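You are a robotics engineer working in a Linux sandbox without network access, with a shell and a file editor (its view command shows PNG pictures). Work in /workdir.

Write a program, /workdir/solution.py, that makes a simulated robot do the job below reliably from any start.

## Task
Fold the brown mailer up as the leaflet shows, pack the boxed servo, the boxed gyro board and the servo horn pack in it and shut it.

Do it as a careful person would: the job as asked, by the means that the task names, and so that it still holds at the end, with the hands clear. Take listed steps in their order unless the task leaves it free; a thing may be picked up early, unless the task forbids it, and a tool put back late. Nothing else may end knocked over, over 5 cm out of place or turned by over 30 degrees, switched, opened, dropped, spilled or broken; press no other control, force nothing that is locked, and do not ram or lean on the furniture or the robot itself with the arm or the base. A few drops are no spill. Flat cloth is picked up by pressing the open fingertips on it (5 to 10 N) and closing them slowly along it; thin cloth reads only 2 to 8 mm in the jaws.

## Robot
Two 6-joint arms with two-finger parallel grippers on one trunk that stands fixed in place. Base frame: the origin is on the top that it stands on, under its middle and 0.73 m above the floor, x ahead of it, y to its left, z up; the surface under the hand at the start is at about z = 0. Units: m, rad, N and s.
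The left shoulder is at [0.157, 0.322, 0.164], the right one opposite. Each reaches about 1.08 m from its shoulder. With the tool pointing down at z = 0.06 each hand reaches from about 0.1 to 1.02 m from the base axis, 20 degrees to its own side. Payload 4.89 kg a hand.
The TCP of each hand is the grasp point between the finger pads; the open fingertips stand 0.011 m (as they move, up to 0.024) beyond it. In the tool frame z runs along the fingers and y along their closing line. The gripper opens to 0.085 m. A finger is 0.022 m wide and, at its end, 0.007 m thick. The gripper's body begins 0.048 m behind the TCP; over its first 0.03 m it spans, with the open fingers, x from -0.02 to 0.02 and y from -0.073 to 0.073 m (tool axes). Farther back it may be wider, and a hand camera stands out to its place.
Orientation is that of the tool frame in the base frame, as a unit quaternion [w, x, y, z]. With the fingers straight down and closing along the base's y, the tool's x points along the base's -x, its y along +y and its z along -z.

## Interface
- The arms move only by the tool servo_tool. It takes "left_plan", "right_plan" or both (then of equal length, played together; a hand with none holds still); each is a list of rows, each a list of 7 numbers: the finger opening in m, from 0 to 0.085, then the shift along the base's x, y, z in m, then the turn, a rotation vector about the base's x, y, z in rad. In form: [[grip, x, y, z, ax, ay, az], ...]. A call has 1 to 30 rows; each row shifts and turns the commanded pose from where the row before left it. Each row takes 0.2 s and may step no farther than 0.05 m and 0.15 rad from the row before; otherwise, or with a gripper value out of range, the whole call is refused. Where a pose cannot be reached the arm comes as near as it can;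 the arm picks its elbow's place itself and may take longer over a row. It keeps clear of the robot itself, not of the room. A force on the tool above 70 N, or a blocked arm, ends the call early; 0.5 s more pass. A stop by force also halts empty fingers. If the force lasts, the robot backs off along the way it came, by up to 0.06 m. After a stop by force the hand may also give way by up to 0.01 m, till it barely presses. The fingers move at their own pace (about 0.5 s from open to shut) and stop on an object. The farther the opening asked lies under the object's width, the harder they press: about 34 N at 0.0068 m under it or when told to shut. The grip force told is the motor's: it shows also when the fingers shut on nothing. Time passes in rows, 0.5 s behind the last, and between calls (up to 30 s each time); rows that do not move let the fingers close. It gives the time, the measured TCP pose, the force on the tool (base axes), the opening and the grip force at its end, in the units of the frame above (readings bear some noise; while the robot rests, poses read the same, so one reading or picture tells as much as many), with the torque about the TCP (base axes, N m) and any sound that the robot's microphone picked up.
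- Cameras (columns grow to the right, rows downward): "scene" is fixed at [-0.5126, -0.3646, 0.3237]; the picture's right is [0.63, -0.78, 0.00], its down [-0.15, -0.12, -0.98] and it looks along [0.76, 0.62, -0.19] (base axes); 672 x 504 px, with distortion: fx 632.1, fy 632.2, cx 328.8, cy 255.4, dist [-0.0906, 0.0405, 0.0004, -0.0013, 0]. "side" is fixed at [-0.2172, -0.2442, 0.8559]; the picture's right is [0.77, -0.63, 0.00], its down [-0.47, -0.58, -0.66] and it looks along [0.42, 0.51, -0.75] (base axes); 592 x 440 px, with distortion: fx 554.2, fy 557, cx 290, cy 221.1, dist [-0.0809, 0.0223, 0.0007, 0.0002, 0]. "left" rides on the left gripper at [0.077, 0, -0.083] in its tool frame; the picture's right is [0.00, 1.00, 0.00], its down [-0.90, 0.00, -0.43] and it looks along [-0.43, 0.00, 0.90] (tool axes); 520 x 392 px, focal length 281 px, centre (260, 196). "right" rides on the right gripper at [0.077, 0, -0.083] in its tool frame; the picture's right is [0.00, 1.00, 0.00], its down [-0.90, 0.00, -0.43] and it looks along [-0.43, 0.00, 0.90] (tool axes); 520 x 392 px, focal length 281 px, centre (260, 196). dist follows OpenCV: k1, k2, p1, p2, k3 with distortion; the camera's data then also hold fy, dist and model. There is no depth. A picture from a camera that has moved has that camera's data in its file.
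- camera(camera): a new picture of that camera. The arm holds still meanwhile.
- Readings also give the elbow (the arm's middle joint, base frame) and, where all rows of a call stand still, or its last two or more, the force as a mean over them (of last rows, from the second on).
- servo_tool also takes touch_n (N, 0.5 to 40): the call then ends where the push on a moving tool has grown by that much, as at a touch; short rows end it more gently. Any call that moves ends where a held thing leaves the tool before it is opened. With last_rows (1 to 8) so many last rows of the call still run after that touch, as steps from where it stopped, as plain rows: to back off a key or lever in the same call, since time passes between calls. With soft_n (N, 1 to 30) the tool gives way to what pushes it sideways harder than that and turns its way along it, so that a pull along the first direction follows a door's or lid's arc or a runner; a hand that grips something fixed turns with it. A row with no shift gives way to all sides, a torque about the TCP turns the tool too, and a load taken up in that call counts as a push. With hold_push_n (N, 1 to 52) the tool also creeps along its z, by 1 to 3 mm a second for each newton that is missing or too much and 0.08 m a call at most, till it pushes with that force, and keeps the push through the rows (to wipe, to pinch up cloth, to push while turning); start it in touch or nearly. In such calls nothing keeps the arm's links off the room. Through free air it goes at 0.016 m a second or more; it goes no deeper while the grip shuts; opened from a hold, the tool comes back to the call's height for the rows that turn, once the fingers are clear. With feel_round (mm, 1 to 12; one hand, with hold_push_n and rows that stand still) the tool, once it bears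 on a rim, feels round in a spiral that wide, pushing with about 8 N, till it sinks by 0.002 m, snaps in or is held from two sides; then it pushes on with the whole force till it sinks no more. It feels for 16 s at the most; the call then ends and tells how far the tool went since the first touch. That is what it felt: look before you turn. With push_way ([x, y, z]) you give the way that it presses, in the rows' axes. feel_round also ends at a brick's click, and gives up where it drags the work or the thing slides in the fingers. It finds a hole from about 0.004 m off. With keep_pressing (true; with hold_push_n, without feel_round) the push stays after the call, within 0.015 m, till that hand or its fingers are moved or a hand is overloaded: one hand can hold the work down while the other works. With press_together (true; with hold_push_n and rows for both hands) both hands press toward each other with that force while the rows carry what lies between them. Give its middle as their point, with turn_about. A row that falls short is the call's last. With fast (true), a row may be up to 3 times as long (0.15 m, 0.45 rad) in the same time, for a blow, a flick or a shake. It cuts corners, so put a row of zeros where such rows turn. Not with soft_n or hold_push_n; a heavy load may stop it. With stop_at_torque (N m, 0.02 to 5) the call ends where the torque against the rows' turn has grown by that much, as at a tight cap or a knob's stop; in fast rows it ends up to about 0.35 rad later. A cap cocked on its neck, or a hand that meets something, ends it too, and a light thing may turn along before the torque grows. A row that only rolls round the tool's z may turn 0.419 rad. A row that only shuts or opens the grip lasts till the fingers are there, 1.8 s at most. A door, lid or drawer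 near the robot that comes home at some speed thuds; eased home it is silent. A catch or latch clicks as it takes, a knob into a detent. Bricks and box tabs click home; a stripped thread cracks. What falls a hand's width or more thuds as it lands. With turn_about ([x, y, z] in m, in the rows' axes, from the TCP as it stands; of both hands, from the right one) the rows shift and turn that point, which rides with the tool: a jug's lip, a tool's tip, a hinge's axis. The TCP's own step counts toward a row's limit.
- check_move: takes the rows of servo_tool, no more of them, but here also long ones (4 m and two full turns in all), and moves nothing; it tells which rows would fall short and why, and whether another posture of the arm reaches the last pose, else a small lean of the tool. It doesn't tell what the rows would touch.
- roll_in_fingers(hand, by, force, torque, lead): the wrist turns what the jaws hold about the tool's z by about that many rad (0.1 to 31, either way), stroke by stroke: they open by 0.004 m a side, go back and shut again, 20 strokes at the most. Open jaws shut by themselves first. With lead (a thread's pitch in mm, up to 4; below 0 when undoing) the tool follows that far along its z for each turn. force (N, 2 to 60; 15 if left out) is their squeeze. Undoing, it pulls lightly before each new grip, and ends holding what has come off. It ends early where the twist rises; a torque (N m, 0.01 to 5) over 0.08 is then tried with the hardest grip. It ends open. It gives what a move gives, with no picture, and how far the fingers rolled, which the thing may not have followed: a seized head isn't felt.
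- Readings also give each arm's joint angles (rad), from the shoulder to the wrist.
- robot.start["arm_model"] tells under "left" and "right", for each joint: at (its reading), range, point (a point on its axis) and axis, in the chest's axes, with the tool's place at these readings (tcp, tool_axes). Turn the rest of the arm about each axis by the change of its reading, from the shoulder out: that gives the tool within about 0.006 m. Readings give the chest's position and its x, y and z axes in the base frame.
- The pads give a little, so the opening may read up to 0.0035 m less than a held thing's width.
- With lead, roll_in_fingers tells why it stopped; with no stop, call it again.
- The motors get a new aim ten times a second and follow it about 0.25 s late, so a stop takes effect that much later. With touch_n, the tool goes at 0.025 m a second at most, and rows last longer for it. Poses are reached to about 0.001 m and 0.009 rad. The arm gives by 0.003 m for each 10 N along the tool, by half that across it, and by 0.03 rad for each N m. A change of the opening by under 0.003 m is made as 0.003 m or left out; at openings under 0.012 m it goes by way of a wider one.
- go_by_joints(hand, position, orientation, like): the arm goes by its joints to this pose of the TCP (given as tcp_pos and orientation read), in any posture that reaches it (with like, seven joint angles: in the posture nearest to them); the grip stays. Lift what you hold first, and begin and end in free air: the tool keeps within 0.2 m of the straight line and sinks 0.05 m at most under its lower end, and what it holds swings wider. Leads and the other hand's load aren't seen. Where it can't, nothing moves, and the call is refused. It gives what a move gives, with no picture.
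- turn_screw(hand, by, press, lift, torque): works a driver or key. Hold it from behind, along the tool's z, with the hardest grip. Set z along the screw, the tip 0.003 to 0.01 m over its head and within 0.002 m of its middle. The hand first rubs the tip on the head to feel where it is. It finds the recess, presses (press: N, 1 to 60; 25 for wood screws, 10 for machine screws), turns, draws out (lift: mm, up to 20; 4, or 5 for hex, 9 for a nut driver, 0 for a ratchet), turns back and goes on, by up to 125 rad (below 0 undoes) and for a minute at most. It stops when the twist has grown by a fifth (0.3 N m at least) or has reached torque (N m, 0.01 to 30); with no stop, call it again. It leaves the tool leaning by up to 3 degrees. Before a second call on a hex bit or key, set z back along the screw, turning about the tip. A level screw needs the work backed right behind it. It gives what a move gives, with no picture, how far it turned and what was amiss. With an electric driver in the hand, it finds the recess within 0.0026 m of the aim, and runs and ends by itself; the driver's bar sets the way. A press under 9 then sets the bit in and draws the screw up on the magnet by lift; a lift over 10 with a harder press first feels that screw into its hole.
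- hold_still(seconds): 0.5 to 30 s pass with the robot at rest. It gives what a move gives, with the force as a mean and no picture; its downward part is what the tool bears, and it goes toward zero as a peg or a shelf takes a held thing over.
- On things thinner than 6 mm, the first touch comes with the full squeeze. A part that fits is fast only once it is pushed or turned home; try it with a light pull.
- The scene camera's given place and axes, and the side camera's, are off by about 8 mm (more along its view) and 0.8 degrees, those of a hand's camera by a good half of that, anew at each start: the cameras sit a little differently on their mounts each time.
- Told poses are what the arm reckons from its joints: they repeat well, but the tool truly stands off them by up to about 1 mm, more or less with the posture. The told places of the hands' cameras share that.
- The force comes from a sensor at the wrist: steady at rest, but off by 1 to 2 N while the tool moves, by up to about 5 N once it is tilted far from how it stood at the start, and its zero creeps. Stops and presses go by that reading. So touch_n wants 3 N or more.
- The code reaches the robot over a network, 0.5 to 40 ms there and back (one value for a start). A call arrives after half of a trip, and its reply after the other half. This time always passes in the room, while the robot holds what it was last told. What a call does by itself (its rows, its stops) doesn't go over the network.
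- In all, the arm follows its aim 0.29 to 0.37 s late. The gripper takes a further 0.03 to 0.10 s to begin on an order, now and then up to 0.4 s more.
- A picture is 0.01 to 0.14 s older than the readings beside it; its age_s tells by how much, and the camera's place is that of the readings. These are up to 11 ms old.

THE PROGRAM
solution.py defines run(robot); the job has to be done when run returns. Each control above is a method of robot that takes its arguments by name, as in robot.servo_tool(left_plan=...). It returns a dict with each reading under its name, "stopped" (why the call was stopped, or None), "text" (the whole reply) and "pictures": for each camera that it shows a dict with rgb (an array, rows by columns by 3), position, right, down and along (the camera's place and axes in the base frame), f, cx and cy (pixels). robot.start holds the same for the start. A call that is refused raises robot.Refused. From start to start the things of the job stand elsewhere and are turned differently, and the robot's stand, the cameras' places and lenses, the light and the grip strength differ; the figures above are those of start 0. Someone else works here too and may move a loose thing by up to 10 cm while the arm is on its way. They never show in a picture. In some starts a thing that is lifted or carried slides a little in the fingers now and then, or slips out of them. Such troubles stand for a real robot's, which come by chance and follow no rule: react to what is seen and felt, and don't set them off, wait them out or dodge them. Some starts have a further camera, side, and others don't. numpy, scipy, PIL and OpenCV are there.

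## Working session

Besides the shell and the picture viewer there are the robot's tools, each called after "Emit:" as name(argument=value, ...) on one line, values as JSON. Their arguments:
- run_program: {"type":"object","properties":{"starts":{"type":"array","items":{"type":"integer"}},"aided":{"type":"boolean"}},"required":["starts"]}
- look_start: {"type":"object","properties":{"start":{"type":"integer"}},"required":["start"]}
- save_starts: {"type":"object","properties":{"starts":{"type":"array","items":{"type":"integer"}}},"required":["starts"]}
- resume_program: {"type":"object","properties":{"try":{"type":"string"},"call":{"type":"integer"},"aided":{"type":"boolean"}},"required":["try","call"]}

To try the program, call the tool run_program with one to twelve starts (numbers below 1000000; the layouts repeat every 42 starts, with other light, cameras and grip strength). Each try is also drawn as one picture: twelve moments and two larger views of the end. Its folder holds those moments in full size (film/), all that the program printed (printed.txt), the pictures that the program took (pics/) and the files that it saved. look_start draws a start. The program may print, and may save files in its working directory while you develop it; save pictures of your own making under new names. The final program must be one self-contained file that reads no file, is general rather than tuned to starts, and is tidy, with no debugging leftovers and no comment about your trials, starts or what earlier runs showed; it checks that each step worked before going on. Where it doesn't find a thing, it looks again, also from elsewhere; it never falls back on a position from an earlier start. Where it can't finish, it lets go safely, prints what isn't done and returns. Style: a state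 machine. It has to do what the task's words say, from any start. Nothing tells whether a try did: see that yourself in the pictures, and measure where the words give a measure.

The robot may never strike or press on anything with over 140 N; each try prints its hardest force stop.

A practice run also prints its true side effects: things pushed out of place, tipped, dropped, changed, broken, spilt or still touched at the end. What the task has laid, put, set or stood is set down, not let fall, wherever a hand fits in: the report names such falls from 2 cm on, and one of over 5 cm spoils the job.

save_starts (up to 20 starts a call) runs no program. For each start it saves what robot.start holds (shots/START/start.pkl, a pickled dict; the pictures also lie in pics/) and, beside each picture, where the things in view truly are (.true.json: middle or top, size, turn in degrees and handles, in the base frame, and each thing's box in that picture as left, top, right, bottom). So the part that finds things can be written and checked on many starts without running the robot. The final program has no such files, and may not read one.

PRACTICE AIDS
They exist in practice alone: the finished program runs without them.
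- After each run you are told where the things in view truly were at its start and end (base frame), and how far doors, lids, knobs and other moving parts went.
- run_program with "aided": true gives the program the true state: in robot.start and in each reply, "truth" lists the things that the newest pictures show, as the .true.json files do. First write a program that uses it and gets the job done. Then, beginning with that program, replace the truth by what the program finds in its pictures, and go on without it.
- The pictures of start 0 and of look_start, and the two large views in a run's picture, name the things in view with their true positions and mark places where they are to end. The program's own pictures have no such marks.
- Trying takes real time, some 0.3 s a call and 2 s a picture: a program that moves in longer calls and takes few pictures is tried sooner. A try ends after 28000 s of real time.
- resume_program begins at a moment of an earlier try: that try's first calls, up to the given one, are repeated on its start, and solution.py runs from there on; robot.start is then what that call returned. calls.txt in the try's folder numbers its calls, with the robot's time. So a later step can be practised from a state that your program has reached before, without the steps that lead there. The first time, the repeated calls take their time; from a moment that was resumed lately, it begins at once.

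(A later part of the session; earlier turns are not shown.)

Emit:
resume_program(try="runs/030_start23", call=202, aided=true)

```text
start 23: the program ran to its end; ended at 453 s after 44 calls; force stops 0; side effects: pk mailer front is still touched; pk mailer left inner is still touched; picture: runs/031_start23/film.png
truly, at the start (base frame, m): brown mailer middle [0.271, -0.088, 0.002], turned 123.0 degrees; boxed servo middle [0.241, -0.355, 0.01], turned -131.0 degrees; brown mailer inside top [0.267, -0.09, 0.003], turned 123.0 degrees; boxed gyro board middle [0.056, 0.094, 0.009], turned 40.0 degrees; servo horn pack middle [0.261, 0.208, 0.009], turned -30.0 degrees; brown mailer front wall middle [0.344, -0.04, 0.002], turned to 0.0 degrees (shut 90.0, open 0.0); brown mailer left front ear middle [0.406, -0.137, 0.002], turned to -0.0 degrees (shut 90.0, open 0.0); brown mailer right front ear middle [0.28, 0.055, 0.002], turned to -0.0 degrees (shut 90.0, open 0.0); brown mailer left inner wall middle [0.377, -0.251, 0.002], turned to 0.0 degrees (shut 90.0, open 0.0); brown mailer left wall top middle [0.358, -0.222, 0.002], turned to 0.0 degrees (shut 90.0, open 0.0)
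truly, at the end (base frame, m): brown mailer middle [0.278, -0.089, 0.002], turned -100.0 degrees; boxed servo middle [0.294, -0.377, 0.01], turned -149.0 degrees; brown mailer inside top [0.282, -0.09, 0.003], turned -100.0 degrees; servo horn pack middle [0.261, 0.208, 0.009], turned -30.0 degrees; brown mailer left inner wall middle [0.292, -0.008, 0.068], turned to 66.6 degrees (shut 90.0, open 0.0); brown mailer left wall top middle [0.298, 0.024, 0.064], turned to 42.0 degrees (shut 90.0, open 0.0); brown mailer front wall middle [0.223, -0.08, 0.033], turned to 89.9 degrees (shut 90.0, open 0.0); brown mailer left outer wall middle [0.296, 0.014, 0.031], turned to 68.9 degrees (shut 90.0, open 0.0); brown mailer right front ear middle [0.203, -0.193, 0.032], turned to -0.4 degrees (shut 90.0, open 0.0); brown mailer left front ear middle [0.263, 0.005, 0.032], turned to 89.4 degrees (shut 90.0, open 0.0); brown mailer left back ear middle [0.329, -0.006, 0.035], turned to 87.9 degrees (shut 90.0, open 0.0); brown mailer left lid wing middle [0.367, 0.002, 0.119], turned to 0.1 degrees (shut 90.0, open 0.0); brown mailer right outer wall middle [0.257, -0.212, 0.002], turned to 0.4 degrees (shut 90.0, open 0.0); brown mailer lid middle [0.348, -0.102, 0.119], turned to 1.6 degrees (shut 90.0, open 0.0); brown mailer back wall middle [0.338, -0.1, 0.033], turned to 82.1 degrees (shut 90.0, open 0.0); brown mailer right wall top middle [0.251, -0.247, 0.002], turned to 0.0 degrees (shut 90.0, open 0.0)
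truly, parts that move: brown mailer front wall turns from 90 (shut) to 0 (open) degrees: 0 at the start, 0 to 90.3 on the way, 89.9 at the end; brown mailer left front ear turns from 90 (shut) to 0 (open) degrees: -0 at the start, -14.9 to 158.5 on the way, 89.4 at the end; brown mailer right front ear turns from 90 (shut) to 0 (open) degrees: -0 at the start, -0.4 to 4.1 on the way, -0.4 at the end; brown mailer left inner wall turns from 90 (shut) to 0 (open) degrees: 0 at the start, -0.1 to 110.7 on the way, 66.6 at the end; brown mailer left wall top turns from 90 (shut) to 0 (open) degrees: 0 at the start, 0 to 74.8 on the way, 42 at the end; brown mailer left outer wall turns from 90 (shut) to 0 (open) degrees: -0.2 at the start, -0.2 to 90.6 on the way, 68.9 at the end; brown mailer back wall turns from 90 (shut) to 0 (open) degrees: 88.5 at the start, 79.5 to 88.5 on the way, 82.1 at the end; brown mailer lid turns from 90 (shut) to 0 (open) degrees: 2.1 at the start, 1.6 to 2.1 on the way, 1.6 at the end
SEE  ([0.279, -0.089, 0.002], -100.0) 0 back=81.6 front=89.9 LBE=89.7 LFE=89.5 LI=104.5 LO=89.6 LT=70.5 RBE=-13.6
  down 0 l tip [-88.3  -3.1  28.3] F [1.4 0.6 7. ] Fo [-0.2  0.2  0.2] w 0.0123 t 439.8 
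SEE  ([0.279, -0.089, 0.002], -100.0) 0 back=81.7 LBE=89.7 LFE=89.5 LI=104.5 LO=89.6 LT=70.5
  down 1 l tip [-88.5  -3.4  26.4] F [1.1 0.6 7.9] Fo [-0.3  0.  -0.1] w 0.0127 t 441.0 
SEE  ([0.279, -0.089, 0.002], -100.0) 0 back=81.8 LBE=89.7 LFE=89.5 LI=104.6 LO=89.6 LT=70.4
  down 2 l tip [-88.3  -3.1  23.3] F [1.  0.8 8.9] Fo [-0.2  0.1  0.3] w 0.0127 t 442.2 
SEE  ([0.279, -0.089, 0.002], -100.0) 0 back=81.9 LBE=89.7 LFE=89.5 LI=104.7 LO=89.6 LT=70.4
  down 3 l tip [-88.2  -3.   20.4] F [ 1.3  0.6 10.3] Fo [-0.4  0.1  0.2] w 0.0133 t 443.4 
SEE  ([0.279, -0.089, 0.002], -100.0) 0 back=82.0 LBE=89.7 LFE=89.5 LI=104.8 LO=89.6 LT=70.3
  down 4 l tip [-88.1  -3.3  17.8] F [ 1.1  0.3 10.2] Fo [ 0.2 -0.2  0.1] w 0.0133 t 444.6 
SEE  ([0.279, -0.089, 0.002], -100.0) 0 back=82.0 LBE=89.7 LFE=89.5 LI=105.4 LO=89.6 LT=70.1
  down 5 l tip [-88.3  -3.3  14.4] F [1.1 0.6 8.9] Fo [-0.2  0.3  0.2] w 0.0127 t 445.8 
SEE  ([0.279, -0.089, 0.002], -100.0) 0 back=82.0 LBE=89.7 LFE=89.5 LI=106.4 LO=89.7 LT=69.7
  squeezed l tip [-89.3  -3.5  13.8] F [-2.8 -0.7  7.8] Fo [ 3.1 -0.1  0.5] w 0.0092 t 447.6 
SEE  ([0.278, -0.09, 0.002], -100.0) 0 back=82.3 LBE=89.6 LFE=89.6 LI=110.7 LO=90.0 LT=69.4
  loose l tip [-89.4  -3.8  13.7] F [ 1.  -0.1 -0.3] Fo [-0.9  0.9 -0.2] w 0.0164 t 449.9 
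SEE  ([0.279, -0.089, 0.002], -100.0) 0 back=82.3 LBE=89.5 LFE=89.5 LI=108.4 LO=89.7 LT=66.7
  open l tip [-89.2  -3.8  14.6] F [0.5 0.2 0.5] Fo [-0.1  0.5 -0.1] w 0.0304 t 451.7 
SEE  ([0.278, -0.089, 0.002], -100.0) 0 back=82.3 LBE=89.3 LFE=89.5 LI=102.5 LO=89.2 LT=64.8
SEE  ([0.278, -0.089, 0.002], -100.0) 0 back=82.1 LBE=87.9 LFE=89.4 LI=66.6 LO=68.9 LT=42.0
```

```bash
cd /workdir; ls; ls parts exp runs; wc -l parts/* exp/dev.py exp/g*.py; cat mk.sh
```

```text
__pycache__
common.py
exp
mk.sh
parts
pics
runs
shots
solution.py
start0
v
exp:
chk.py
dev.py
e1.py
e2.py
e3.py
e4.py
e5.py
e6.py
e7.py
e8.py
f1.py
f2.py
f3.py
f4.py
f9.py
fitcol.py
fitpole.py
g1.py
g2.py
kin.py
leaf.py
lib0.py
s1.py
st.py
t1.py
t2.py

parts:
p1_geometry.py
p2_arms.py
p3_strokes.py
p4_fit.py

runs:
004_start0
005_start23
006_start23
007_start23
008_start23
009_start23
010_start23
011_start23
012_start23
013_start23
014_start23
015_start23
016_start0
017_start23
018_start23
019_start23
020_start23
021_start23
022_start23
023_start23
024_start23
025_start23
026_start23
027_start23
028_start23
029_start23
030_start23
031_start23
  174 parts/p1_geometry.py
  338 parts/p2_arms.py
  245 parts/p3_strokes.py
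   51 parts/p4_fit.py
  100 exp/dev.py
    8 exp/g1.py
   10 exp/g2.py
  926 total
#!/bin/bash
cd /workdir; cat parts/p1_geometry.py parts/p2_arms.py parts/p3_strokes.py parts/p4_fit.py exp/dev.py "$@" > solution.py; python3 -m py_compile solution.py
```

```bash
cd /workdir; cat parts/p1_geometry.py parts/p2_arms.py
```

```text
"""Fold a mailer, pack three boxed parts in it and shut it, with two arms.

Lengths are in metres in the base frame. Places on the mailer are in millimetres in its own
frame: X to its right, Y toward the lid, Z up, from the middle of its base.
"""
from functools import lru_cache

import cv2
import numpy as np
from scipy.optimize import least_squares
from scipy.spatial import cKDTree
from scipy.spatial.distance import cdist
from scipy.spatial.transform import Rotation

MM = 0.001
DEG = np.pi / 180
UP = np.array([0.0, 0.0, 1.0])
HANDS = ("left", "right")


class Trouble(Exception):
    """A step did not work."""


# ---------------------------------------------------------------- geometry

def unit(v):
    v = np.asarray(v, float)
    return v / np.linalg.norm(v)


def turn(rotvec):
    return cv2.Rodrigues(np.asarray(rotvec, float))[0]


def turn_between(first, second):
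    return Rotation.from_matrix(second @ first.T).as_rotvec()


def wrap(angle):
    return (angle + np.pi) % (2 * np.pi) - np.pi


def heading(angle):
    return np.array([np.cos(angle), np.sin(angle), 0.0])


def other(hand):
    return "left" if hand == "right" else "right"


def tool_axes(camera_side, lean=0.0, toward=0.0):
    """Fingers down with the camera toward one heading, then the wrist leant toward another."""
    x = heading(camera_side)
    upright = np.column_stack([x, np.cross(-UP, x), -UP])
    return turn(lean * heading(toward + np.pi / 2)) @ upright


def dots(a, b, step):
    count = max(2, int(np.ceil(np.linalg.norm(np.subtract(b, a)) / step)) + 1)
    return np.linspace(a, b, count)


def fill_outline(outline, step):
    """Points along the rim of a polygon and on a grid within it."""
    outline = np.asarray(outline, np.float32)
    rim = [dots(a, b, step)[:-1] for a, b in zip(outline, np.roll(outline, -1, 0))]
    low, high = outline.min(0), outline.max(0)
    grid = [(x, y) for x in np.arange(low[0], high[0], step) for y in np.arange(low[1], high[1], step)
            if cv2.pointPolygonTest(outline, (float(x), float(y)), True) > step / 2]
    return np.vstack(rim + [np.reshape(grid, (-1, 2))])


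# ---------------------------------------------------------------- the mailer

CARD = 3.0
WALL_Y = 56.5
EAR_X = 90.0
SIDE_X = 93.2
TOP_X = 156.3
INNER_X = 163.1
LID_Y = 119.6
WING_X = 82.0
FLAP_Y = 229.1
FRONT_EDGE = -118.5
FLAP_EDGE = 285.0
SIDE_EDGE = 222.0


def mirrored(half):
    return half + [(-x, y) for x, y in reversed(half)]


def panel_table():
    """Each panel's parent, a point of its crease, the way it extends and its flat outline."""
    table = {
        "base": (None, (0, 0), (0, 0), mirrored([(SIDE_X, -WALL_Y), (SIDE_X, WALL_Y)])),
        "front": ("base", (0, -WALL_Y), (0, -1),
                  mirrored([(3, -109), (8, -112.5), (10, FRONT_EDGE), (EAR_X, FRONT_EDGE), (EAR_X, -WALL_Y)])),
        "back": ("base", (0, WALL_Y), (0, 1), mirrored([(EAR_X, WALL_Y), (EAR_X, LID_Y)])),
        "lid": ("back", (0, LID_Y), (0, 1), mirrored([(WING_X, LID_Y), (WING_X, FLAP_Y)])),
        "flap": ("lid", (0, FLAP_Y), (0, 1),
                 mirrored([(77, FLAP_Y), (77, 265), (75, 274), (68, 282), (57, FLAP_EDGE)])),
    }
    ear = [(EAR_X, 59), (137, 59), (140, 62), (140, 102), (117, 115), (EAR_X, 117)]
    wing = [(WING_X, 120.5), (100, 126), (113, 136), (125, 150), (135, 166), (135, 203), (WING_X, 222)]
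    for side, s in (("left", -1), ("right", 1)):
        for name, parent, crease, outline in (
                ("front ear", "front", EAR_X, [(x, -y) for x, y in ear]),
                ("back ear", "back", EAR_X, ear),
                ("wing", "lid", WING_X, wing),
                ("outer", "base", SIDE_X, [(SIDE_X, -57.5), (TOP_X, -57.5), (TOP_X, 57.5), (SIDE_X, 57.5)]),
                ("top", side + " outer", TOP_X, [(TOP_X, -53.5), (INNER_X, -53.5), (INNER_X, 53.5), (TOP_X, 53.5)]),
                ("inner", side + " top", INNER_X, [(INNER_X, -53.5), (SIDE_EDGE, -51), (SIDE_EDGE, 51), (INNER_X, 53.5)])):
            table[f"{side} {name}"] = (parent, (s * crease, 0), (s, 0), [(s * x, y) for x, y in outline])
    return table


PANELS = panel_table()
PANEL_DOTS = {name: fill_outline(panel[3], 10.0) for name, panel in PANELS.items()}
SIDES = {"left": -1, "right": 1}


def panel_frames(folds):
    """For fold angles in degrees, the turn and shift that take each panel from flat to its place."""
    frames = {}
    for name, (parent, crease, way, _) in PANELS.items():
        if parent is None:
            frames[name] = (np.eye(3), np.zeros(3))
            continue
        pivot = np.array([*crease, CARD / 2])
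        fold = turn(np.array([way[1], -way[0], 0.0]) * folds.get(name, 0.0) * DEG)
        axes, shift = frames[parent]
        frames[name] = (axes @ fold, axes @ (pivot - fold @ pivot) + shift)
    return frames


def on_panel(folds, name, flat_point):
    axes, shift = panel_frames(folds)[name]
    return axes @ np.asarray(flat_point, float) + shift


class Mailer:
    """Where the mailer lies and how far each crease is folded."""

    def __init__(self, centre, yaw, folds=None):
        self.centre = np.array([centre[0], centre[1], 0.0])
        self.yaw = float(yaw)
        self.folds = dict(folds or {})

    @property
    def axes(self):
        return turn(self.yaw * UP)

    def world(self, points):
        return self.centre + np.asarray(points, float) @ self.axes.T * MM

    def local(self, points):
        return (np.asarray(points, float) - self.centre) @ self.axes / MM

    def place(self, pose):
        """A pose of the mailer's own frame, in the base frame."""
        axes = self.axes
        return self.centre + axes @ pose[0], axes @ pose[1]

    def tool(self, camera_side, lean=0.0, toward=0.0):
        """Tool axes from headings and a lean in degrees, in the mailer's frame."""
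        return tool_axes(self.yaw + camera_side * DEG, lean * DEG, self.yaw + toward * DEG)

    def cloud(self, without=(), **folds):
        frames = panel_frames({**self.folds, **folds})
        parts = [np.column_stack([flat, np.full(len(flat), CARD / 2)]) @ frames[name][0].T + frames[name][1]
                 for name, flat in PANEL_DOTS.items() if name not in without]
        return self.world(np.vstack(parts))


# ---------------------------------------------------------------- the arms' build

SHOULDER = np.array([0.06, -0.42, 0.164])
MIRROR = np.diag([1.0, -1.0, 1.0])
UPPER_ARM, FOREARM, WRIST_SIDE, WRIST_LINK, TOOL_LENGTH = 0.425, 0.392, 0.134, 0.1, 0.242
JOINT_LOW = np.array([-2.9, -1.55, 0.2, -1.05, 0.3, -2.98])
JOINT_HIGH = np.array([2.9, 1.85, 2.8, 4.65, 2.84, 2.98])
CAMERA_PLACE = np.array([0.077, 0.0, -0.083])
CAMERA_AXES = np.column_stack([[0, 1, 0], unit([-0.9026, 0, -0.4305]), unit([-0.4305, 0, 0.9026])])
WIDE_OPEN = 0.085


def foot_of(hand):
    return SHOULDER * [1, -1 if hand == "left" else 1, 0]


def tip_length(opening):
    """How far the fingertips stand beyond the TCP."""
    return np.sqrt(0.0575 ** 2 - (opening / 2 - 0.0057) ** 2) - 0.033


def tip_pose(tip, axes, opening=0.0):
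    """The TCP pose that puts the middle between the fingertips at tip."""
    return np.asarray(tip) - axes[:, 2] * tip_length(opening), axes


def solve_joints(hand, pose):
    """Joint angles for a TCP pose with the elbow up, or None."""
    place, axes = pose
    if hand == "left":
        place, axes = MIRROR @ place, MIRROR @ axes @ MIRROR
    z = axes[:, 2]
    wrist = place - TOOL_LENGTH * z - SHOULDER
    reach = np.hypot(wrist[0], wrist[1])
    if reach < WRIST_SIDE + 0.03:
        return None
    pan = wrap(np.arctan2(wrist[1], wrist[0]) - np.arcsin(WRIST_SIDE / reach))
    ahead, aside = heading(pan), heading(pan + np.pi / 2)
    bend = np.arccos(np.clip(z @ aside, -0.999, 0.999))
    link = np.cross(z, aside) / np.sin(bend)
    end = wrist - WRIST_LINK * link
    out, high = end @ ahead, end[2]
    cosine = (out ** 2 + high ** 2 - UPPER_ARM ** 2 - FOREARM ** 2) / (2 * UPPER_ARM * FOREARM)
    if abs(cosine) > 1:
        return None
    elbow = np.arccos(cosine)
    lift = np.arctan2(out, high) - np.arctan2(FOREARM * np.sin(elbow), UPPER_ARM + FOREARM * cosine)
    pitch = (lift + elbow - np.arctan2(-link[2], link @ ahead) + 1.335) % (2 * np.pi) - 1.335
    roll = np.arctan2(np.cross(axes[:, 0], link) @ z, -link @ axes[:, 0])
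    joints = np.array([pan, lift, elbow, pitch, bend, roll])
    return joints if np.all((joints > JOINT_LOW) & (joints < JOINT_HIGH)) else None


def skeleton(hand, joints):
    """The TCP pose, and the rows shoulder, sideways axis, elbow, forearm's end, wrist centre."""
    pan, lift, elbow, pitch, bend, roll = joints
    ahead, aside = heading(pan), heading(pan + np.pi / 2)

    def raised(angle):
        return np.sin(angle) * ahead + np.cos(angle) * UP

    middle = SHOULDER + UPPER_ARM * raised(lift)
    end = middle + FOREARM * raised(lift + elbow)
    link = raised(lift + elbow - pitch + np.pi / 2)
    across = raised(lift + elbow - pitch + np.pi)
    wrist = end + WRIST_SIDE * aside + WRIST_LINK * link
    z = np.cos(bend) * aside + np.sin(bend) * across
    normal = np.sin(bend) * aside - np.cos(bend) * across
    x = -np.cos(roll) * link + np.sin(roll) * normal
    y = np.sin(roll) * link + np.cos(roll) * normal
    place, axes = wrist + TOOL_LENGTH * z, np.column_stack([x, y, z])
    bones = np.array([SHOULDER, aside, middle, end, wrist])
    if hand == "left":
        return (MIRROR @ place, MIRROR @ axes @ MIRROR), bones @ MIRROR
    return (place, axes), bones


def balls(a, b, radius, step):
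    centres = dots(a, b, step)
    return np.column_stack([centres, np.full(len(centres), radius)])


@lru_cache(maxsize=None)
def hand_balls(opening_mm):
    """The gripper and its camera as balls (x, y, z, radius) in the tool frame."""
    half, tip = opening_mm * MM / 2, tip_length(opening_mm * MM)
    swing = 0.699 - np.arcsin((half - 0.0057) / 0.0575)
    crank = (0.0306 + 0.0317 * np.cos(swing - 0.119), -0.0835 + 0.0317 * np.sin(swing - 0.119))
    knuckle = (half + 0.0255, tip - 0.051)
    parts = [balls((0, 0, -0.138), (0, 0, -0.102), 0.0385, 0.018),
             balls((0.083, -0.011, -0.093), (0.083, 0.011, -0.093), 0.018, 0.011),
             balls((0.05, 0, -0.1), (0.05, 0, -0.12), 0.018, 0.02)]
    parts += [balls((-0.042, y, -0.09), (-0.042, y, -0.11), 0.015, 0.02) for y in (-0.01, 0.01)]
    for x, a, b, radius in (
            (0.007, (half + 0.0035, tip - 0.004), (half + 0.0035, tip - 0.036), 0.004),
            (0.006, (half + 0.006, tip - 0.036), knuckle, 0.007),
            (0.006, knuckle, crank, 0.007),
            (0.006, crank, (0.0306, -0.0835), 0.008),
            (0.012, (0.0132, -0.0775), (half + 0.0065, tip - 0.0445), 0.0075)):
        parts += [balls((u * x, v * a[0], a[1]), (u * x, v * b[0], b[1]), radius, 0.011)
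                  for u in (-1, 1) for v in (-1, 1)]
    return np.vstack(parts)


def place_hand(pose, opening):
    shape = hand_balls(round(opening / MM))
    return np.column_stack([pose[0] + shape[:, :3] @ pose[1].T, shape[:, 3]])


def spread(a, b, radius, count):
    share = np.linspace(0, 1, count)[:, None]
    return np.hstack([a + share * (b - a), np.full((count, 1), radius)])


class Body:
    """One arm in one posture, as groups of balls."""

    def __init__(self, hand, joints, opening):
        pose, (shoulder, aside, middle, end, wrist) = skeleton(hand, joints)
        z = pose[1][:, 2]
        self.upper = np.vstack([spread(shoulder - 0.1 * UP, shoulder + 0.02 * UP, 0.061, 5),
                                spread(shoulder + 0.038 * aside, shoulder + 0.158 * aside, 0.061, 5),
                                spread(shoulder + 0.138 * aside, middle + 0.138 * aside, 0.052, 14)])
        self.fore = np.vstack([spread(middle + 0.027 * aside, middle + 0.147 * aside, 0.056, 5),
                               spread(middle + 0.007 * aside, end + 0.007 * aside, 0.041, 14)])
        self.wrist = np.vstack([spread(end - 0.013 * aside, end + WRIST_SIDE * aside, 0.041, 7),
                                spread(end + WRIST_SIDE * aside, wrist, 0.041, 5),
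                                spread(wrist - 0.02 * z, wrist + 0.1 * z, 0.041, 6)])
        self.hand = place_hand(pose, opening)
        self.links = np.vstack([self.fore, self.wrist])
        self.moving = np.vstack([self.links, self.hand])
        self.whole = np.vstack([self.upper, self.moving])

    def gaps(self):
        """The room to itself, the pole, the table and the walls, beyond the margins to keep."""
        flat, radii = self.whole[:, :2], self.whole[:, 3:]
        return {
            "itself": min(gap(np.vstack([self.wrist, self.hand]), self.upper) - 0.04, gap(self.hand, self.fore) - 0.02),
            "pole": gap(self.moving, POLE) - 0.008,
            "table": (self.links[:, 2] - self.links[:, 3]).min() - 0.02,
            "room": min((flat - radii - ROOM_LOW).min(), (ROOM_HIGH - flat - radii).min()),
        }

    def gaps_to(self, near):
        return {
            "arm": min(gap(self.whole, near.upper) - 0.04, gap(self.upper, near.moving) - 0.04,
                       gap(self.moving, near.links) - 0.025, gap(self.links, near.hand) - 0.025),
            "hand": gap(self.hand, near.hand) - 0.008,
        }


def gap(a, b):
    return (cdist(a[:, :3], b[:, :3]) - a[:, 3:] - b[:, 3]).min()


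def clearance(tree, shape):
    """The room between balls and a tree of points."""
    return min(1.0, (tree.query(shape[:, :3], distance_upper_bound=0.15)[0] - shape[:, 3]).min())


POLE = np.vstack([balls((0, 0, 0.01), (0, 0, 0.065), 0.056, 0.02), balls((0, 0, 0.1), (-0.167, 0, 0.8), 0.028, 0.02)])
ROOM_LOW, ROOM_HIGH = np.array([-0.33, -0.92]), np.array([0.67, 0.8])


class Surroundings:
    """Tells how much room a travelling arm has, beyond the margins that it should keep."""

    def __init__(self, hand, opening, neighbour, cloud, margin):
        self.hand, self.opening, self.neighbour, self.margin = hand, opening, neighbour, margin
        self.tree = cKDTree(cloud)

    def gaps(self, joints):
        body = Body(self.hand, joints, self.opening)
        return {**body.gaps(), **body.gaps_to(self.neighbour),
                "low": (body.hand[:, 2] - body.hand[:, 3]).min() - self.margin,
                "things": clearance(self.tree, body.whole) - self.margin}

    def room(self, joints, ignore=()):
        if joints is None:
            return -1.0
        return min(value for name, value in self.gaps(joints).items() if name not in ignore)

    def room_at(self, pose, ignore=()):
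        return self.room(solve_joints(self.hand, pose), ignore)


JOINT_WEIGHT = np.array([0.7, 0.7, 0.55, 0.3, 0.28, 0.1])


def joint_distance(a, b):
    return np.linalg.norm((b - a) * JOINT_WEIGHT, axis=-1)


def joint_line(a, b, step):
    return np.linspace(a, b, int(joint_distance(a, b) / step) + 2)


def plan_path(space, start, goal, rounds=1500):
    """Postures that lead from start to goal through free space (two trees grown together), or None."""
    rng = np.random.default_rng(1)
    allowed = {name: min(0.0, value - 0.001, space.gaps(goal)[name] - 0.001) for name, value in space.gaps(start).items()}

    def clear(joints):
        return all(value >= allowed[name] for name, value in space.gaps(joints).items())

    def free(a, b):
        return all(clear(joints) for joints in rng.permutation(joint_line(a, b, 0.012)[1:]))

    def grow(tree, aim, far):
        nearest = int(np.argmin(joint_distance(np.array([node for node, _ in tree]), aim)))
        node = tree[nearest][0]
        share = min(1.0, far / max(joint_distance(node, aim), 1e-6))
        new = node + share * (aim - node)
        if not free(node, new):
            return None
        tree.append((new, nearest))
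        return new

    def branch(tree):
        nodes, index = [], len(tree) - 1
        while index is not None:
            node, index = tree[index]
            nodes.append(node)
        return nodes

    if free(start, goal):
        return [start, goal]
    slack = np.array([0.4, 0.6, 0.6, 0.6, 0.5, 0.6])
    low = np.maximum(np.minimum(start, goal) - slack, JOINT_LOW)
    high = np.minimum(np.maximum(start, goal) + slack, JOINT_HIGH)
    trees = [[(start, None)], [(goal, None)]]
    for count in range(rounds):
        new = grow(trees[count % 2], rng.uniform(low, high), 0.15)
        if new is not None and grow(trees[1 - count % 2], new, np.inf) is not None:
            path = branch(trees[0])[::-1] + branch(trees[1])[1:]
            break
    else:
        return None
    path = [path[0]] + [joints for a, b in zip(path, path[1:]) for joints in joint_line(a, b, 0.06)[1:]]
    short = [start]
    while len(path) > 1:
        skip = next(k for k in range(len(path) - 1, 0, -1) if k == 1 or free(path[0], path[k]))
        path = path[skip:]
        short.append(path[0])
    return short


# ---------------------------------------------------------------- driving the arms

class Arms:
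    """Moves the hands and keeps the newest readings."""

    def __init__(self, robot):
        self.robot = robot
        self.reading = robot.start
        self.grip = {hand: WIDE_OPEN for hand in HANDS}
        self.aim = {hand: self.pose(hand) for hand in HANDS}

    def pose(self, hand):
        w, x, y, z = self.reading[hand + "_orientation"]
        return np.array(self.reading[hand + "_tcp_pos"]), Rotation.from_quat([x, y, z, w]).as_matrix()

    def opening(self, hand):
        return float(np.clip(self.reading[hand + "_opening"], 0.0, WIDE_OPEN))

    def tip(self, hand):
        place, axes = self.pose(hand)
        return place + axes[:, 2] * tip_length(self.opening(hand))

    def force(self, hand):
        return np.array(self.reading[hand + "_wrist_force"])

    def joints(self, hand):
        return np.delete(self.reading[hand + "_joint angles"], 2)

    def body(self, hand):
        return Body(hand, self.joints(hand), self.opening(hand))

    def play(self, hand, rows, **options):
        """Runs rows of (opening, shift, turn); tells whether they ran without a stop."""
        plan = [[float(opening), *map(float, shift), *map(float, rotvec)] for opening, shift, rotvec in rows]
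        for first in range(0, len(plan), 30):
            self.reading = self.robot.servo_tool(**{hand + "_plan": plan[first:first + 30]}, **options)
            if self.reading["stopped"] or options:
                self.aim[hand] = self.pose(hand)
            if self.reading["stopped"]:
                return False
        return True

    def follow(self, hand, poses, step=0.02, openings=None, **options):
        """Goes through the poses in straight rows of at most this step."""
        rows, (place, axes) = [], self.aim[hand]
        for index, pose in enumerate(poses):
            if openings is not None:
                self.grip[hand] = openings[index]
            shift, rotvec = pose[0] - place, turn_between(axes, pose[1])
            count = int(max(np.linalg.norm(shift) / step, np.linalg.norm(rotvec) / min(0.14, 12 * step))) + 1
            rows += [(self.grip[hand], shift / count, rotvec / count)] * count
            place, axes = self.aim[hand] = pose
        return self.play(hand, rows, **options)

    def shift(self, hand, by, step=0.02, **options):
        place, axes = self.aim[hand]
        return self.follow(hand, [(place + by, axes)], step, **options)

    def stand(self, hand, rows=2, **options):
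        return self.play(hand, [(self.grip[hand], np.zeros(3), np.zeros(3))] * rows, **options)

    def set_grip(self, hand, opening, rows=2):
        if abs(opening - self.grip[hand]) > 1e-4:
            self.grip[hand] = opening
            self.stand(hand, rows)

    def miss(self, hand, pose):
        place, axes = self.pose(hand)
        return np.linalg.norm(place - pose[0]) + 0.1 * np.linalg.norm(turn_between(axes, pose[1]))

    def wait(self, seconds):
        self.reading = self.robot.hold_still(seconds=float(seconds))

    def travel(self, hand, pose, cloud, margin=0.015):
        """Goes to a pose along a planned way through free space."""
        goal = solve_joints(hand, pose)
        space = Surroundings(hand, self.opening(hand), self.body(other(hand)), cloud, margin)
        for _ in range(3):
            path = None if goal is None else plan_path(space, self.joints(hand), goal)
            if path is None:
                raise Trouble(f"no free way for the {hand} hand")
            poses, self.aim[hand] = [], self.pose(hand)
            for a, b in zip(path, path[1:]):
                poses += [skeleton(hand, joints)[0] for joints in joint_line(a, b, 0.03)[1:]]
                poses.append(poses[-1])
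            self.follow(hand, poses[:-1], 0.045)
            if self.miss(hand, pose) < 0.006:
                return
        raise Trouble(f"the {hand} hand did not get to its place")
```

```bash
cd /workdir; cat parts/p3_strokes.py parts/p4_fit.py
```

```text
# ---------------------------------------------------------------- strokes, in the mailer's own frame

WALKING_GAP = 0.05
FINGER_WIDTH, FINGER_THICK = 0.022, 0.007
PINCH_OPEN = 0.03


class Stroke:
    """A way for one hand: named parts, each a list of (pose, opening, folds reached there)."""

    def __init__(self, folds, touches, **notes):
        self.folds, self.touches, self.notes = folds, touches, notes
        self.parts = {}

    def add(self, part, pose, opening=0.0, folds=None):
        self.parts.setdefault(part, []).append((pose, opening, {**self.folds, **(folds or {})}))

    def come(self, pose, opening, *offsets):
        """The approach: from the first offset (mm) through the others to the pose."""
        for offset in (*offsets, (0, 0, 0)):
            self.add("come", (pose[0] + np.multiply(offset, MM), pose[1]), opening)

    def leave(self, key, *offsets):
        pose, opening, folds = key
        for offset in offsets:
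            self.add("leave", (pose[0] + np.multiply(offset, MM), pose[1]), opening, folds)

    def samples(self, spacing=0.03):
        """Keys that lie about this far apart, with the ends of all parts."""
        kept = []
        for keys in self.parts.values():
            for key in keys:
                far = not kept or np.linalg.norm(key[0][0] - kept[-1][0][0]) + 0.15 * np.linalg.norm(
                    turn_between(key[0][1], kept[-1][0][1])) > spacing
                if far or key is keys[-1]:
                    kept.append(key)
        return kept


def tool(camera_side, lean=0.0, toward=0.0, sx=1, sy=1):
    """Tool axes from degrees, mirrored in X or Y where sx or sy is negative."""
    return np.diag([sx, sy, 1]) @ tool_axes(camera_side * DEG, lean * DEG, toward * DEG) @ np.diag([1, sx * sy, 1])


def between(first, last, share):
    return np.add(first, share * np.subtract(last, first))


def steps(first, last, step):
    return np.linspace(first, last, int(abs(last - first) / step) + 2)


def touch_pose(folds, panel, flat, axes, opening=0.0, off=0.0):
    """The pose in which the fingertips' nearest corner or edge lies on a panel's outer face."""
    frame, shift = panel_frames(folds)[panel]
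    into = frame[:, 2]
    sizes = np.array([FINGER_WIDTH / 2, FINGER_THICK + opening / 2])
    corner = axes[:, :2] @ (sizes * np.clip(into @ axes[:, :2] / 0.15, -1, 1))
    return tip_pose((frame @ [*flat, -off] + shift) * MM - corner, axes, opening)


def edge_pose(contact, inward, upright, finger, engaged, pitch, roll=0.0, yaw=0.0):
    """The pose in which one finger's side bears on a card's edge, some mm above its tip."""
    along = np.cross(UP, inward)
    tilt = turn(UP * yaw * DEG) @ turn(inward * roll * DEG) @ turn(-along * pitch * DEG)
    offset = finger * (WALKING_GAP + FINGER_THICK) / 2 * along + FINGER_WIDTH / 2 * inward + engaged * MM * UP
    return tip_pose(contact - tilt @ offset, tilt @ upright, WALKING_GAP)


# The two fingers take turns to bear on the edge and lift it, while the free one reaches lower:
# (finger, mm of it below the edge, height of the edge, pitch, roll, yaw), and the rows to get there.
WALK = [((1, 3, 3, 0, 0, -3), 0), ((1, 3, 11.5, 0, 8, -3), 4), ((1, 3, 11.5, 0, 8, 0), 2), ((-1, 11, 11.5, 0, 8, 0), 0),
        ((-1, 11, 11.5, 0, 8, 3), 2), ((-1, 11, 20, 0, -8, 3), 6), ((-1, 11, 20, 0, -8, 0), 2), ((1, 19, 20, 0, -8, 0), 0),
        ((1, 19, 20, 0, -8, -3), 2), ((1, 19, 21, 0, 0, -3), 3), ((1, 19, 21, 0, 0, 0), 2), ((1, 19, 30, 25, 0, 0), 6)]


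def raising(folds, panel, touches, reach, top, camera, pitch, aside=0.0, radii=None):
    """Lifts a flat panel by the edge that lies reach mm from its crease and folds it to an angle."""
    _, crease, way, _ = PANELS[panel]
    outward = np.array([*way, 0.0])
    along = np.cross(UP, -outward)
    hinge = np.array([*crease, 0.0]) + aside * along
    bearing = np.arctan2(way[1], way[0])
    upright = tool_axes(bearing + camera * DEG)
    stroke = Stroke(folds, touches, inward=-outward)

    def on_edge(finger, engaged, high, *tilts):
        spot = hinge + np.sqrt(reach ** 2 - (high - CARD) ** 2) * outward + high * UP
        return edge_pose(spot * MM + finger * (WALKING_GAP + FINGER_THICK) / 2 * along, -outward, upright,
                         finger, engaged, *tilts)

    first = on_edge(*WALK[0][0])
    stroke.add("felt", first, WALKING_GAP)
    stroke.parts = {"come": [], **stroke.parts}
    stroke.come((first[0] + (9 * outward + 8 * UP) * MM, first[1]), WALKING_GAP, 70 * UP)
    for (before, _), (after, rows) in zip(WALK, WALK[1:]):
        for row in range(rows):
            stroke.add("walk", on_edge(*between(before, after, (row + 1) / rows)), WALKING_GAP)
    for angle in steps(np.arcsin(27 / reach) / DEG, top, 5)[1:]:
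        lean = np.interp(angle, [35, 65], [25, pitch])
        if angle + lean < 90:
            pose = on_edge(0, 19, CARD + (reach - 1.5) * np.sin(angle * DEG), lean)
        else:
            radius = np.interp(angle, *radii) if radii else reach - 17
            pose = touch_pose({**folds, panel: angle}, panel, (hinge + radius * outward)[:2],
                              turn(-along * lean * DEG) @ upright, WALKING_GAP)
        stroke.add("fold", pose, WALKING_GAP, {panel: angle})
    for key in stroke.parts["fold"][-2::-1]:
        if key[2][panel] > sprung_back(top) - 8:
            stroke.add("back", *key)
    last = stroke.parts["back"][-1]
    stroke.leave((last[0], last[1], {panel: sprung_back(top)}), 15 * outward, 20 * outward + 60 * UP)
    return stroke


def sprung_back(angle):
    """The angle at which a crease rests after it was held at this one."""
    return 0.64 * angle - 7


def front_strokes(folds):
    touches = ("front", "left front ear", "right front ear")
    return [raising(folds, "front", touches, -FRONT_EDGE - WALL_Y, 160, camera, pitch)
            for pitch in (0, 25) for camera in (0, 180)]


def back_strokes(folds):
    radii = ([90, 125], [211, 108])
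    return [raising(folds, "back", ("lid", "flap"), FLAP_EDGE - WALL_Y, 151, camera, pitch, radii=radii)
            for pitch in (25, 5) for camera in (0, 180)]


def lift_strokes(folds, side):
    touches = (side + " inner", side + " top", side + " outer")
    return [raising(folds, side + " outer", touches, SIDE_EDGE - SIDE_X, 80, camera, pitch)
            for pitch in (10,) for camera in (0, 180)]


def sweeping(folds, panel, flat, top, axes_at, come, leave):
    """Pushes an upright panel round its crease with the shut fingertips."""
    stroke = Stroke(folds, (panel,))
    start = folds.get(panel, 0.0)
    stroke.come(touch_pose(folds, panel, flat, axes_at(start / top), off=9), 0.0, *come)
    for angle in steps(start, top, 8):
        stroke.add("fold", touch_pose({**folds, panel: angle}, panel, flat, axes_at(angle / top)), 0.0, {panel: angle})
    for key in stroke.parts["fold"][-2::-1]:
        if key[2][panel] > sprung_back(top) - 10:
            stroke.add("back", *key)
    last = stroke.parts["back"][-1]
    stroke.leave((last[0], 0.0, {panel: sprung_back(top)}), *leave)
    return stroke


def back_ear_strokes(folds, side):
    s = SIDES[side]
    wall = turn([(folds["back"] - 90) * DEG, 0, 0])
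    styles = [((315, 45, 5), (250, 30, -60)), ((270, 55, -10), (270, 30, -60)), ((270, 55, -10), (245, 45, -35)),
              ((0, 45, 5), (-65, 30, -60)), ((90, 55, 5), (50, 45, -35))]
    return [sweeping(folds, side + " back ear", (s * 128, WALL_Y + 13), 162,
                     lambda share: wall @ tool(*between(first, last, share), s),
                     [(s * 60, 0, 25), (s * 30, 0, 0)], [(s * 20, -5, 5), (s * 50, -10, 50)])
            for first, last in styles]


def front_ear_strokes(folds, side):
    s = SIDES[side]
    styles = [((270, 15, -30), (270, 15, 20)), ((90, 25, -30), (75, 28, -20)), ((315, 15, -40), (300, 15, 10)),
              ((240, 15, -40), (240, 15, 10))]
    return [sweeping(folds, side + " front ear", (s * 126, -WALL_Y - 18), 160,
                     lambda share: tool(*between(first, last, share), s),
                     [(s * 10, -5, 70), (0, -5, 0)], [(s * 10, 0, 5), (s * 20, 0, 70)])
            for first, last in styles]


def roll_strokes(folds, side):
    """One finger rolls the inner wall over the ears while the other backs the outer wall."""
    s = SIDES[side]
    names = [f"{side} {name}" for name in ("outer", "top", "inner")]
    strokes = []
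    for camera, lean in ((270, 8), (270, 22)):
        axes = tool(camera, lean, 270)
        stroke = Stroke(folds, (*names, side + " front ear", side + " back ear"))

        def spot_at(angles, radius):
            return on_panel({**folds, **dict(zip(names, angles))}, names[2], (s * (INNER_X + radius), -4, 0))

        def key_at(angles, radius, opening=WALKING_GAP, finger_edge=FINGER_THICK, deeper=0.0):
            spot = spot_at(angles, radius) - deeper * UP
            if sum(angles) < 90:
                spot[0] = spot_at(angles, SIDE_EDGE - INNER_X)[0]
            pose = tip_pose(spot * MM + [s * (opening / 2 + finger_edge), 0, 0], axes, opening)
            return pose, opening, {**folds, **dict(zip(names, angles))}

        start = [folds.get(name, 0.0) for name in names]
        first = key_at(start, 42)[0]
        stroke.come((first[0] + [s * 0.015, 0, -0.004], axes), WALKING_GAP, (s * 10, 0, 70))
        for share in steps(0, 1, 0.2)[1:]:
            stroke.add("fold", *key_at(between(start, (88, 8, 8), share), 42))
        for top, inner, radius in ((20, 10, 40), (32, 12, 36), (45, 12, 32), (58, 12, 30), (70, 12, 30), (80, 14, 32)):
            stroke.add("fold", *key_at((90, top, inner), radius))
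        for inner in (14, 28, 40, 52, 61, 69, 76, 83, 88):
            opening = (SIDE_X + 2 - s * spot_at((90, 90, inner), 36)[0]) * MM
            stroke.add("shut", *key_at((90, 90, inner), 36, opening, 0.0))
        last = stroke.parts["shut"][-1]
        stroke.leave((last[0], PINCH_OPEN, last[2]), -90 * axes[:, 2])
        strokes.append(stroke)
    return strokes


def pressing(folds, spot, touches, axes):
    """Holds the mailer down with the shut fingertips."""
    stroke = Stroke(folds, touches, kind="press")
    pose = tip_pose(np.multiply(spot, MM), axes)
    stroke.come((pose[0] + 0.012 * UP, axes), 0.0, -80 * axes[:, 2])
    stroke.add("hold", (pose[0] + 0.002 * UP, axes))
    return stroke


def pinching(folds, x, lean, camera):
    """Holds the mailer by its front wall."""
    stroke = Stroke(folds, ("front",), kind="pinch")
    axes = tool(camera, lean, 0)
    pose = tip_pose(np.array([x, -WALL_Y, 36]) * MM, axes, CARD * MM)
    stroke.come(pose, PINCH_OPEN, -70 * axes[:, 2])
    stroke.add("hold", pose, CARD * MM)
    return stroke


def base_holds(folds):
    return [pressing(folds, (x, 35, CARD), ("base",), tool(toward + camera, lean, toward))
            for lean in (20, 35) for x in (0, 45, -45) for toward in (90, 45, 135) for camera in (0, 90, 270, 180)]


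def side_holds(folds):
    return [pressing(folds, (s * 148, -22, CARD), (side + " outer",), tool(toward + camera, lean, toward, s))
            for lean in (30, 42) for side, s in SIDES.items() for toward in (20, -20, 50) for camera in (0, 90, 270)]


def front_holds(folds, side):
    """Holds that leave this side free."""
    s = SIDES[side]
    return [pinching(folds, -s * x, -s * lean, camera)
            for x, lean in ((50, 15), (45, 28), (55, 0)) for camera in (90 + 90 * s, 90 - 90 * s)]


# ---------------------------------------------------------------- fitting strokes to the arms

def postures(hand, stroke, mailer):
    """The arm along a stroke as (joints, opening, folds), or None where it can't follow."""
    found = []
    for pose, opening, folds in stroke.samples():
        joints = solve_joints(hand, mailer.place(pose))
        if joints is None or (found and np.abs(joints - found[-1][0]).max() > 0.9):
            return None
        found.append((joints, opening, folds))
    return found


def upstanding(cloud):
    return cloud[cloud[:, 2] > 0.008]


def stroke_room(hand, stroke, mailer, things, least):
    """The smallest room of the arm along a stroke, and its bodies; the room is -1 if under least."""
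    chain = postures(hand, stroke, mailer)
    if chain is None:
        return -1.0, None
    room, bodies = np.inf, []
    for joints, opening, folds in chain:
        body = Body(hand, joints, opening)
        card = cKDTree(upstanding(mailer.cloud(**folds)).tolist() or [[9, 9, 9]])
        room = min(room, *body.gaps().values(), clearance(things, body.whole) - 0.012, clearance(card, body.links) - 0.012)
        if room < least:
            return -1.0, None
        bodies.append((body, folds))
    return room, bodies


def hold_room(hand, hold, mailer, things, worker, least):
    """The smallest room of a holding arm while the other one goes through its bodies."""
    chain = postures(hand, hold, mailer)
    if chain is None:
        return -1.0
    room = np.inf
    for joints, opening, _ in chain:
        body = Body(hand, joints, opening)
        room = min(room, *body.gaps().values(), clearance(things, body.whole) - 0.012)
    for neighbour, folds in worker:
        if room < least:
            return -1.0
        card = cKDTree(upstanding(mailer.cloud(hold.touches, **folds)).tolist() or [[9, 9, 9]])
        room = min(room, *body.gaps_to(neighbour).values(), clearance(card, body.links) - 0.012,
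                   clearance(card, body.hand) + 0.004)
    return room
```

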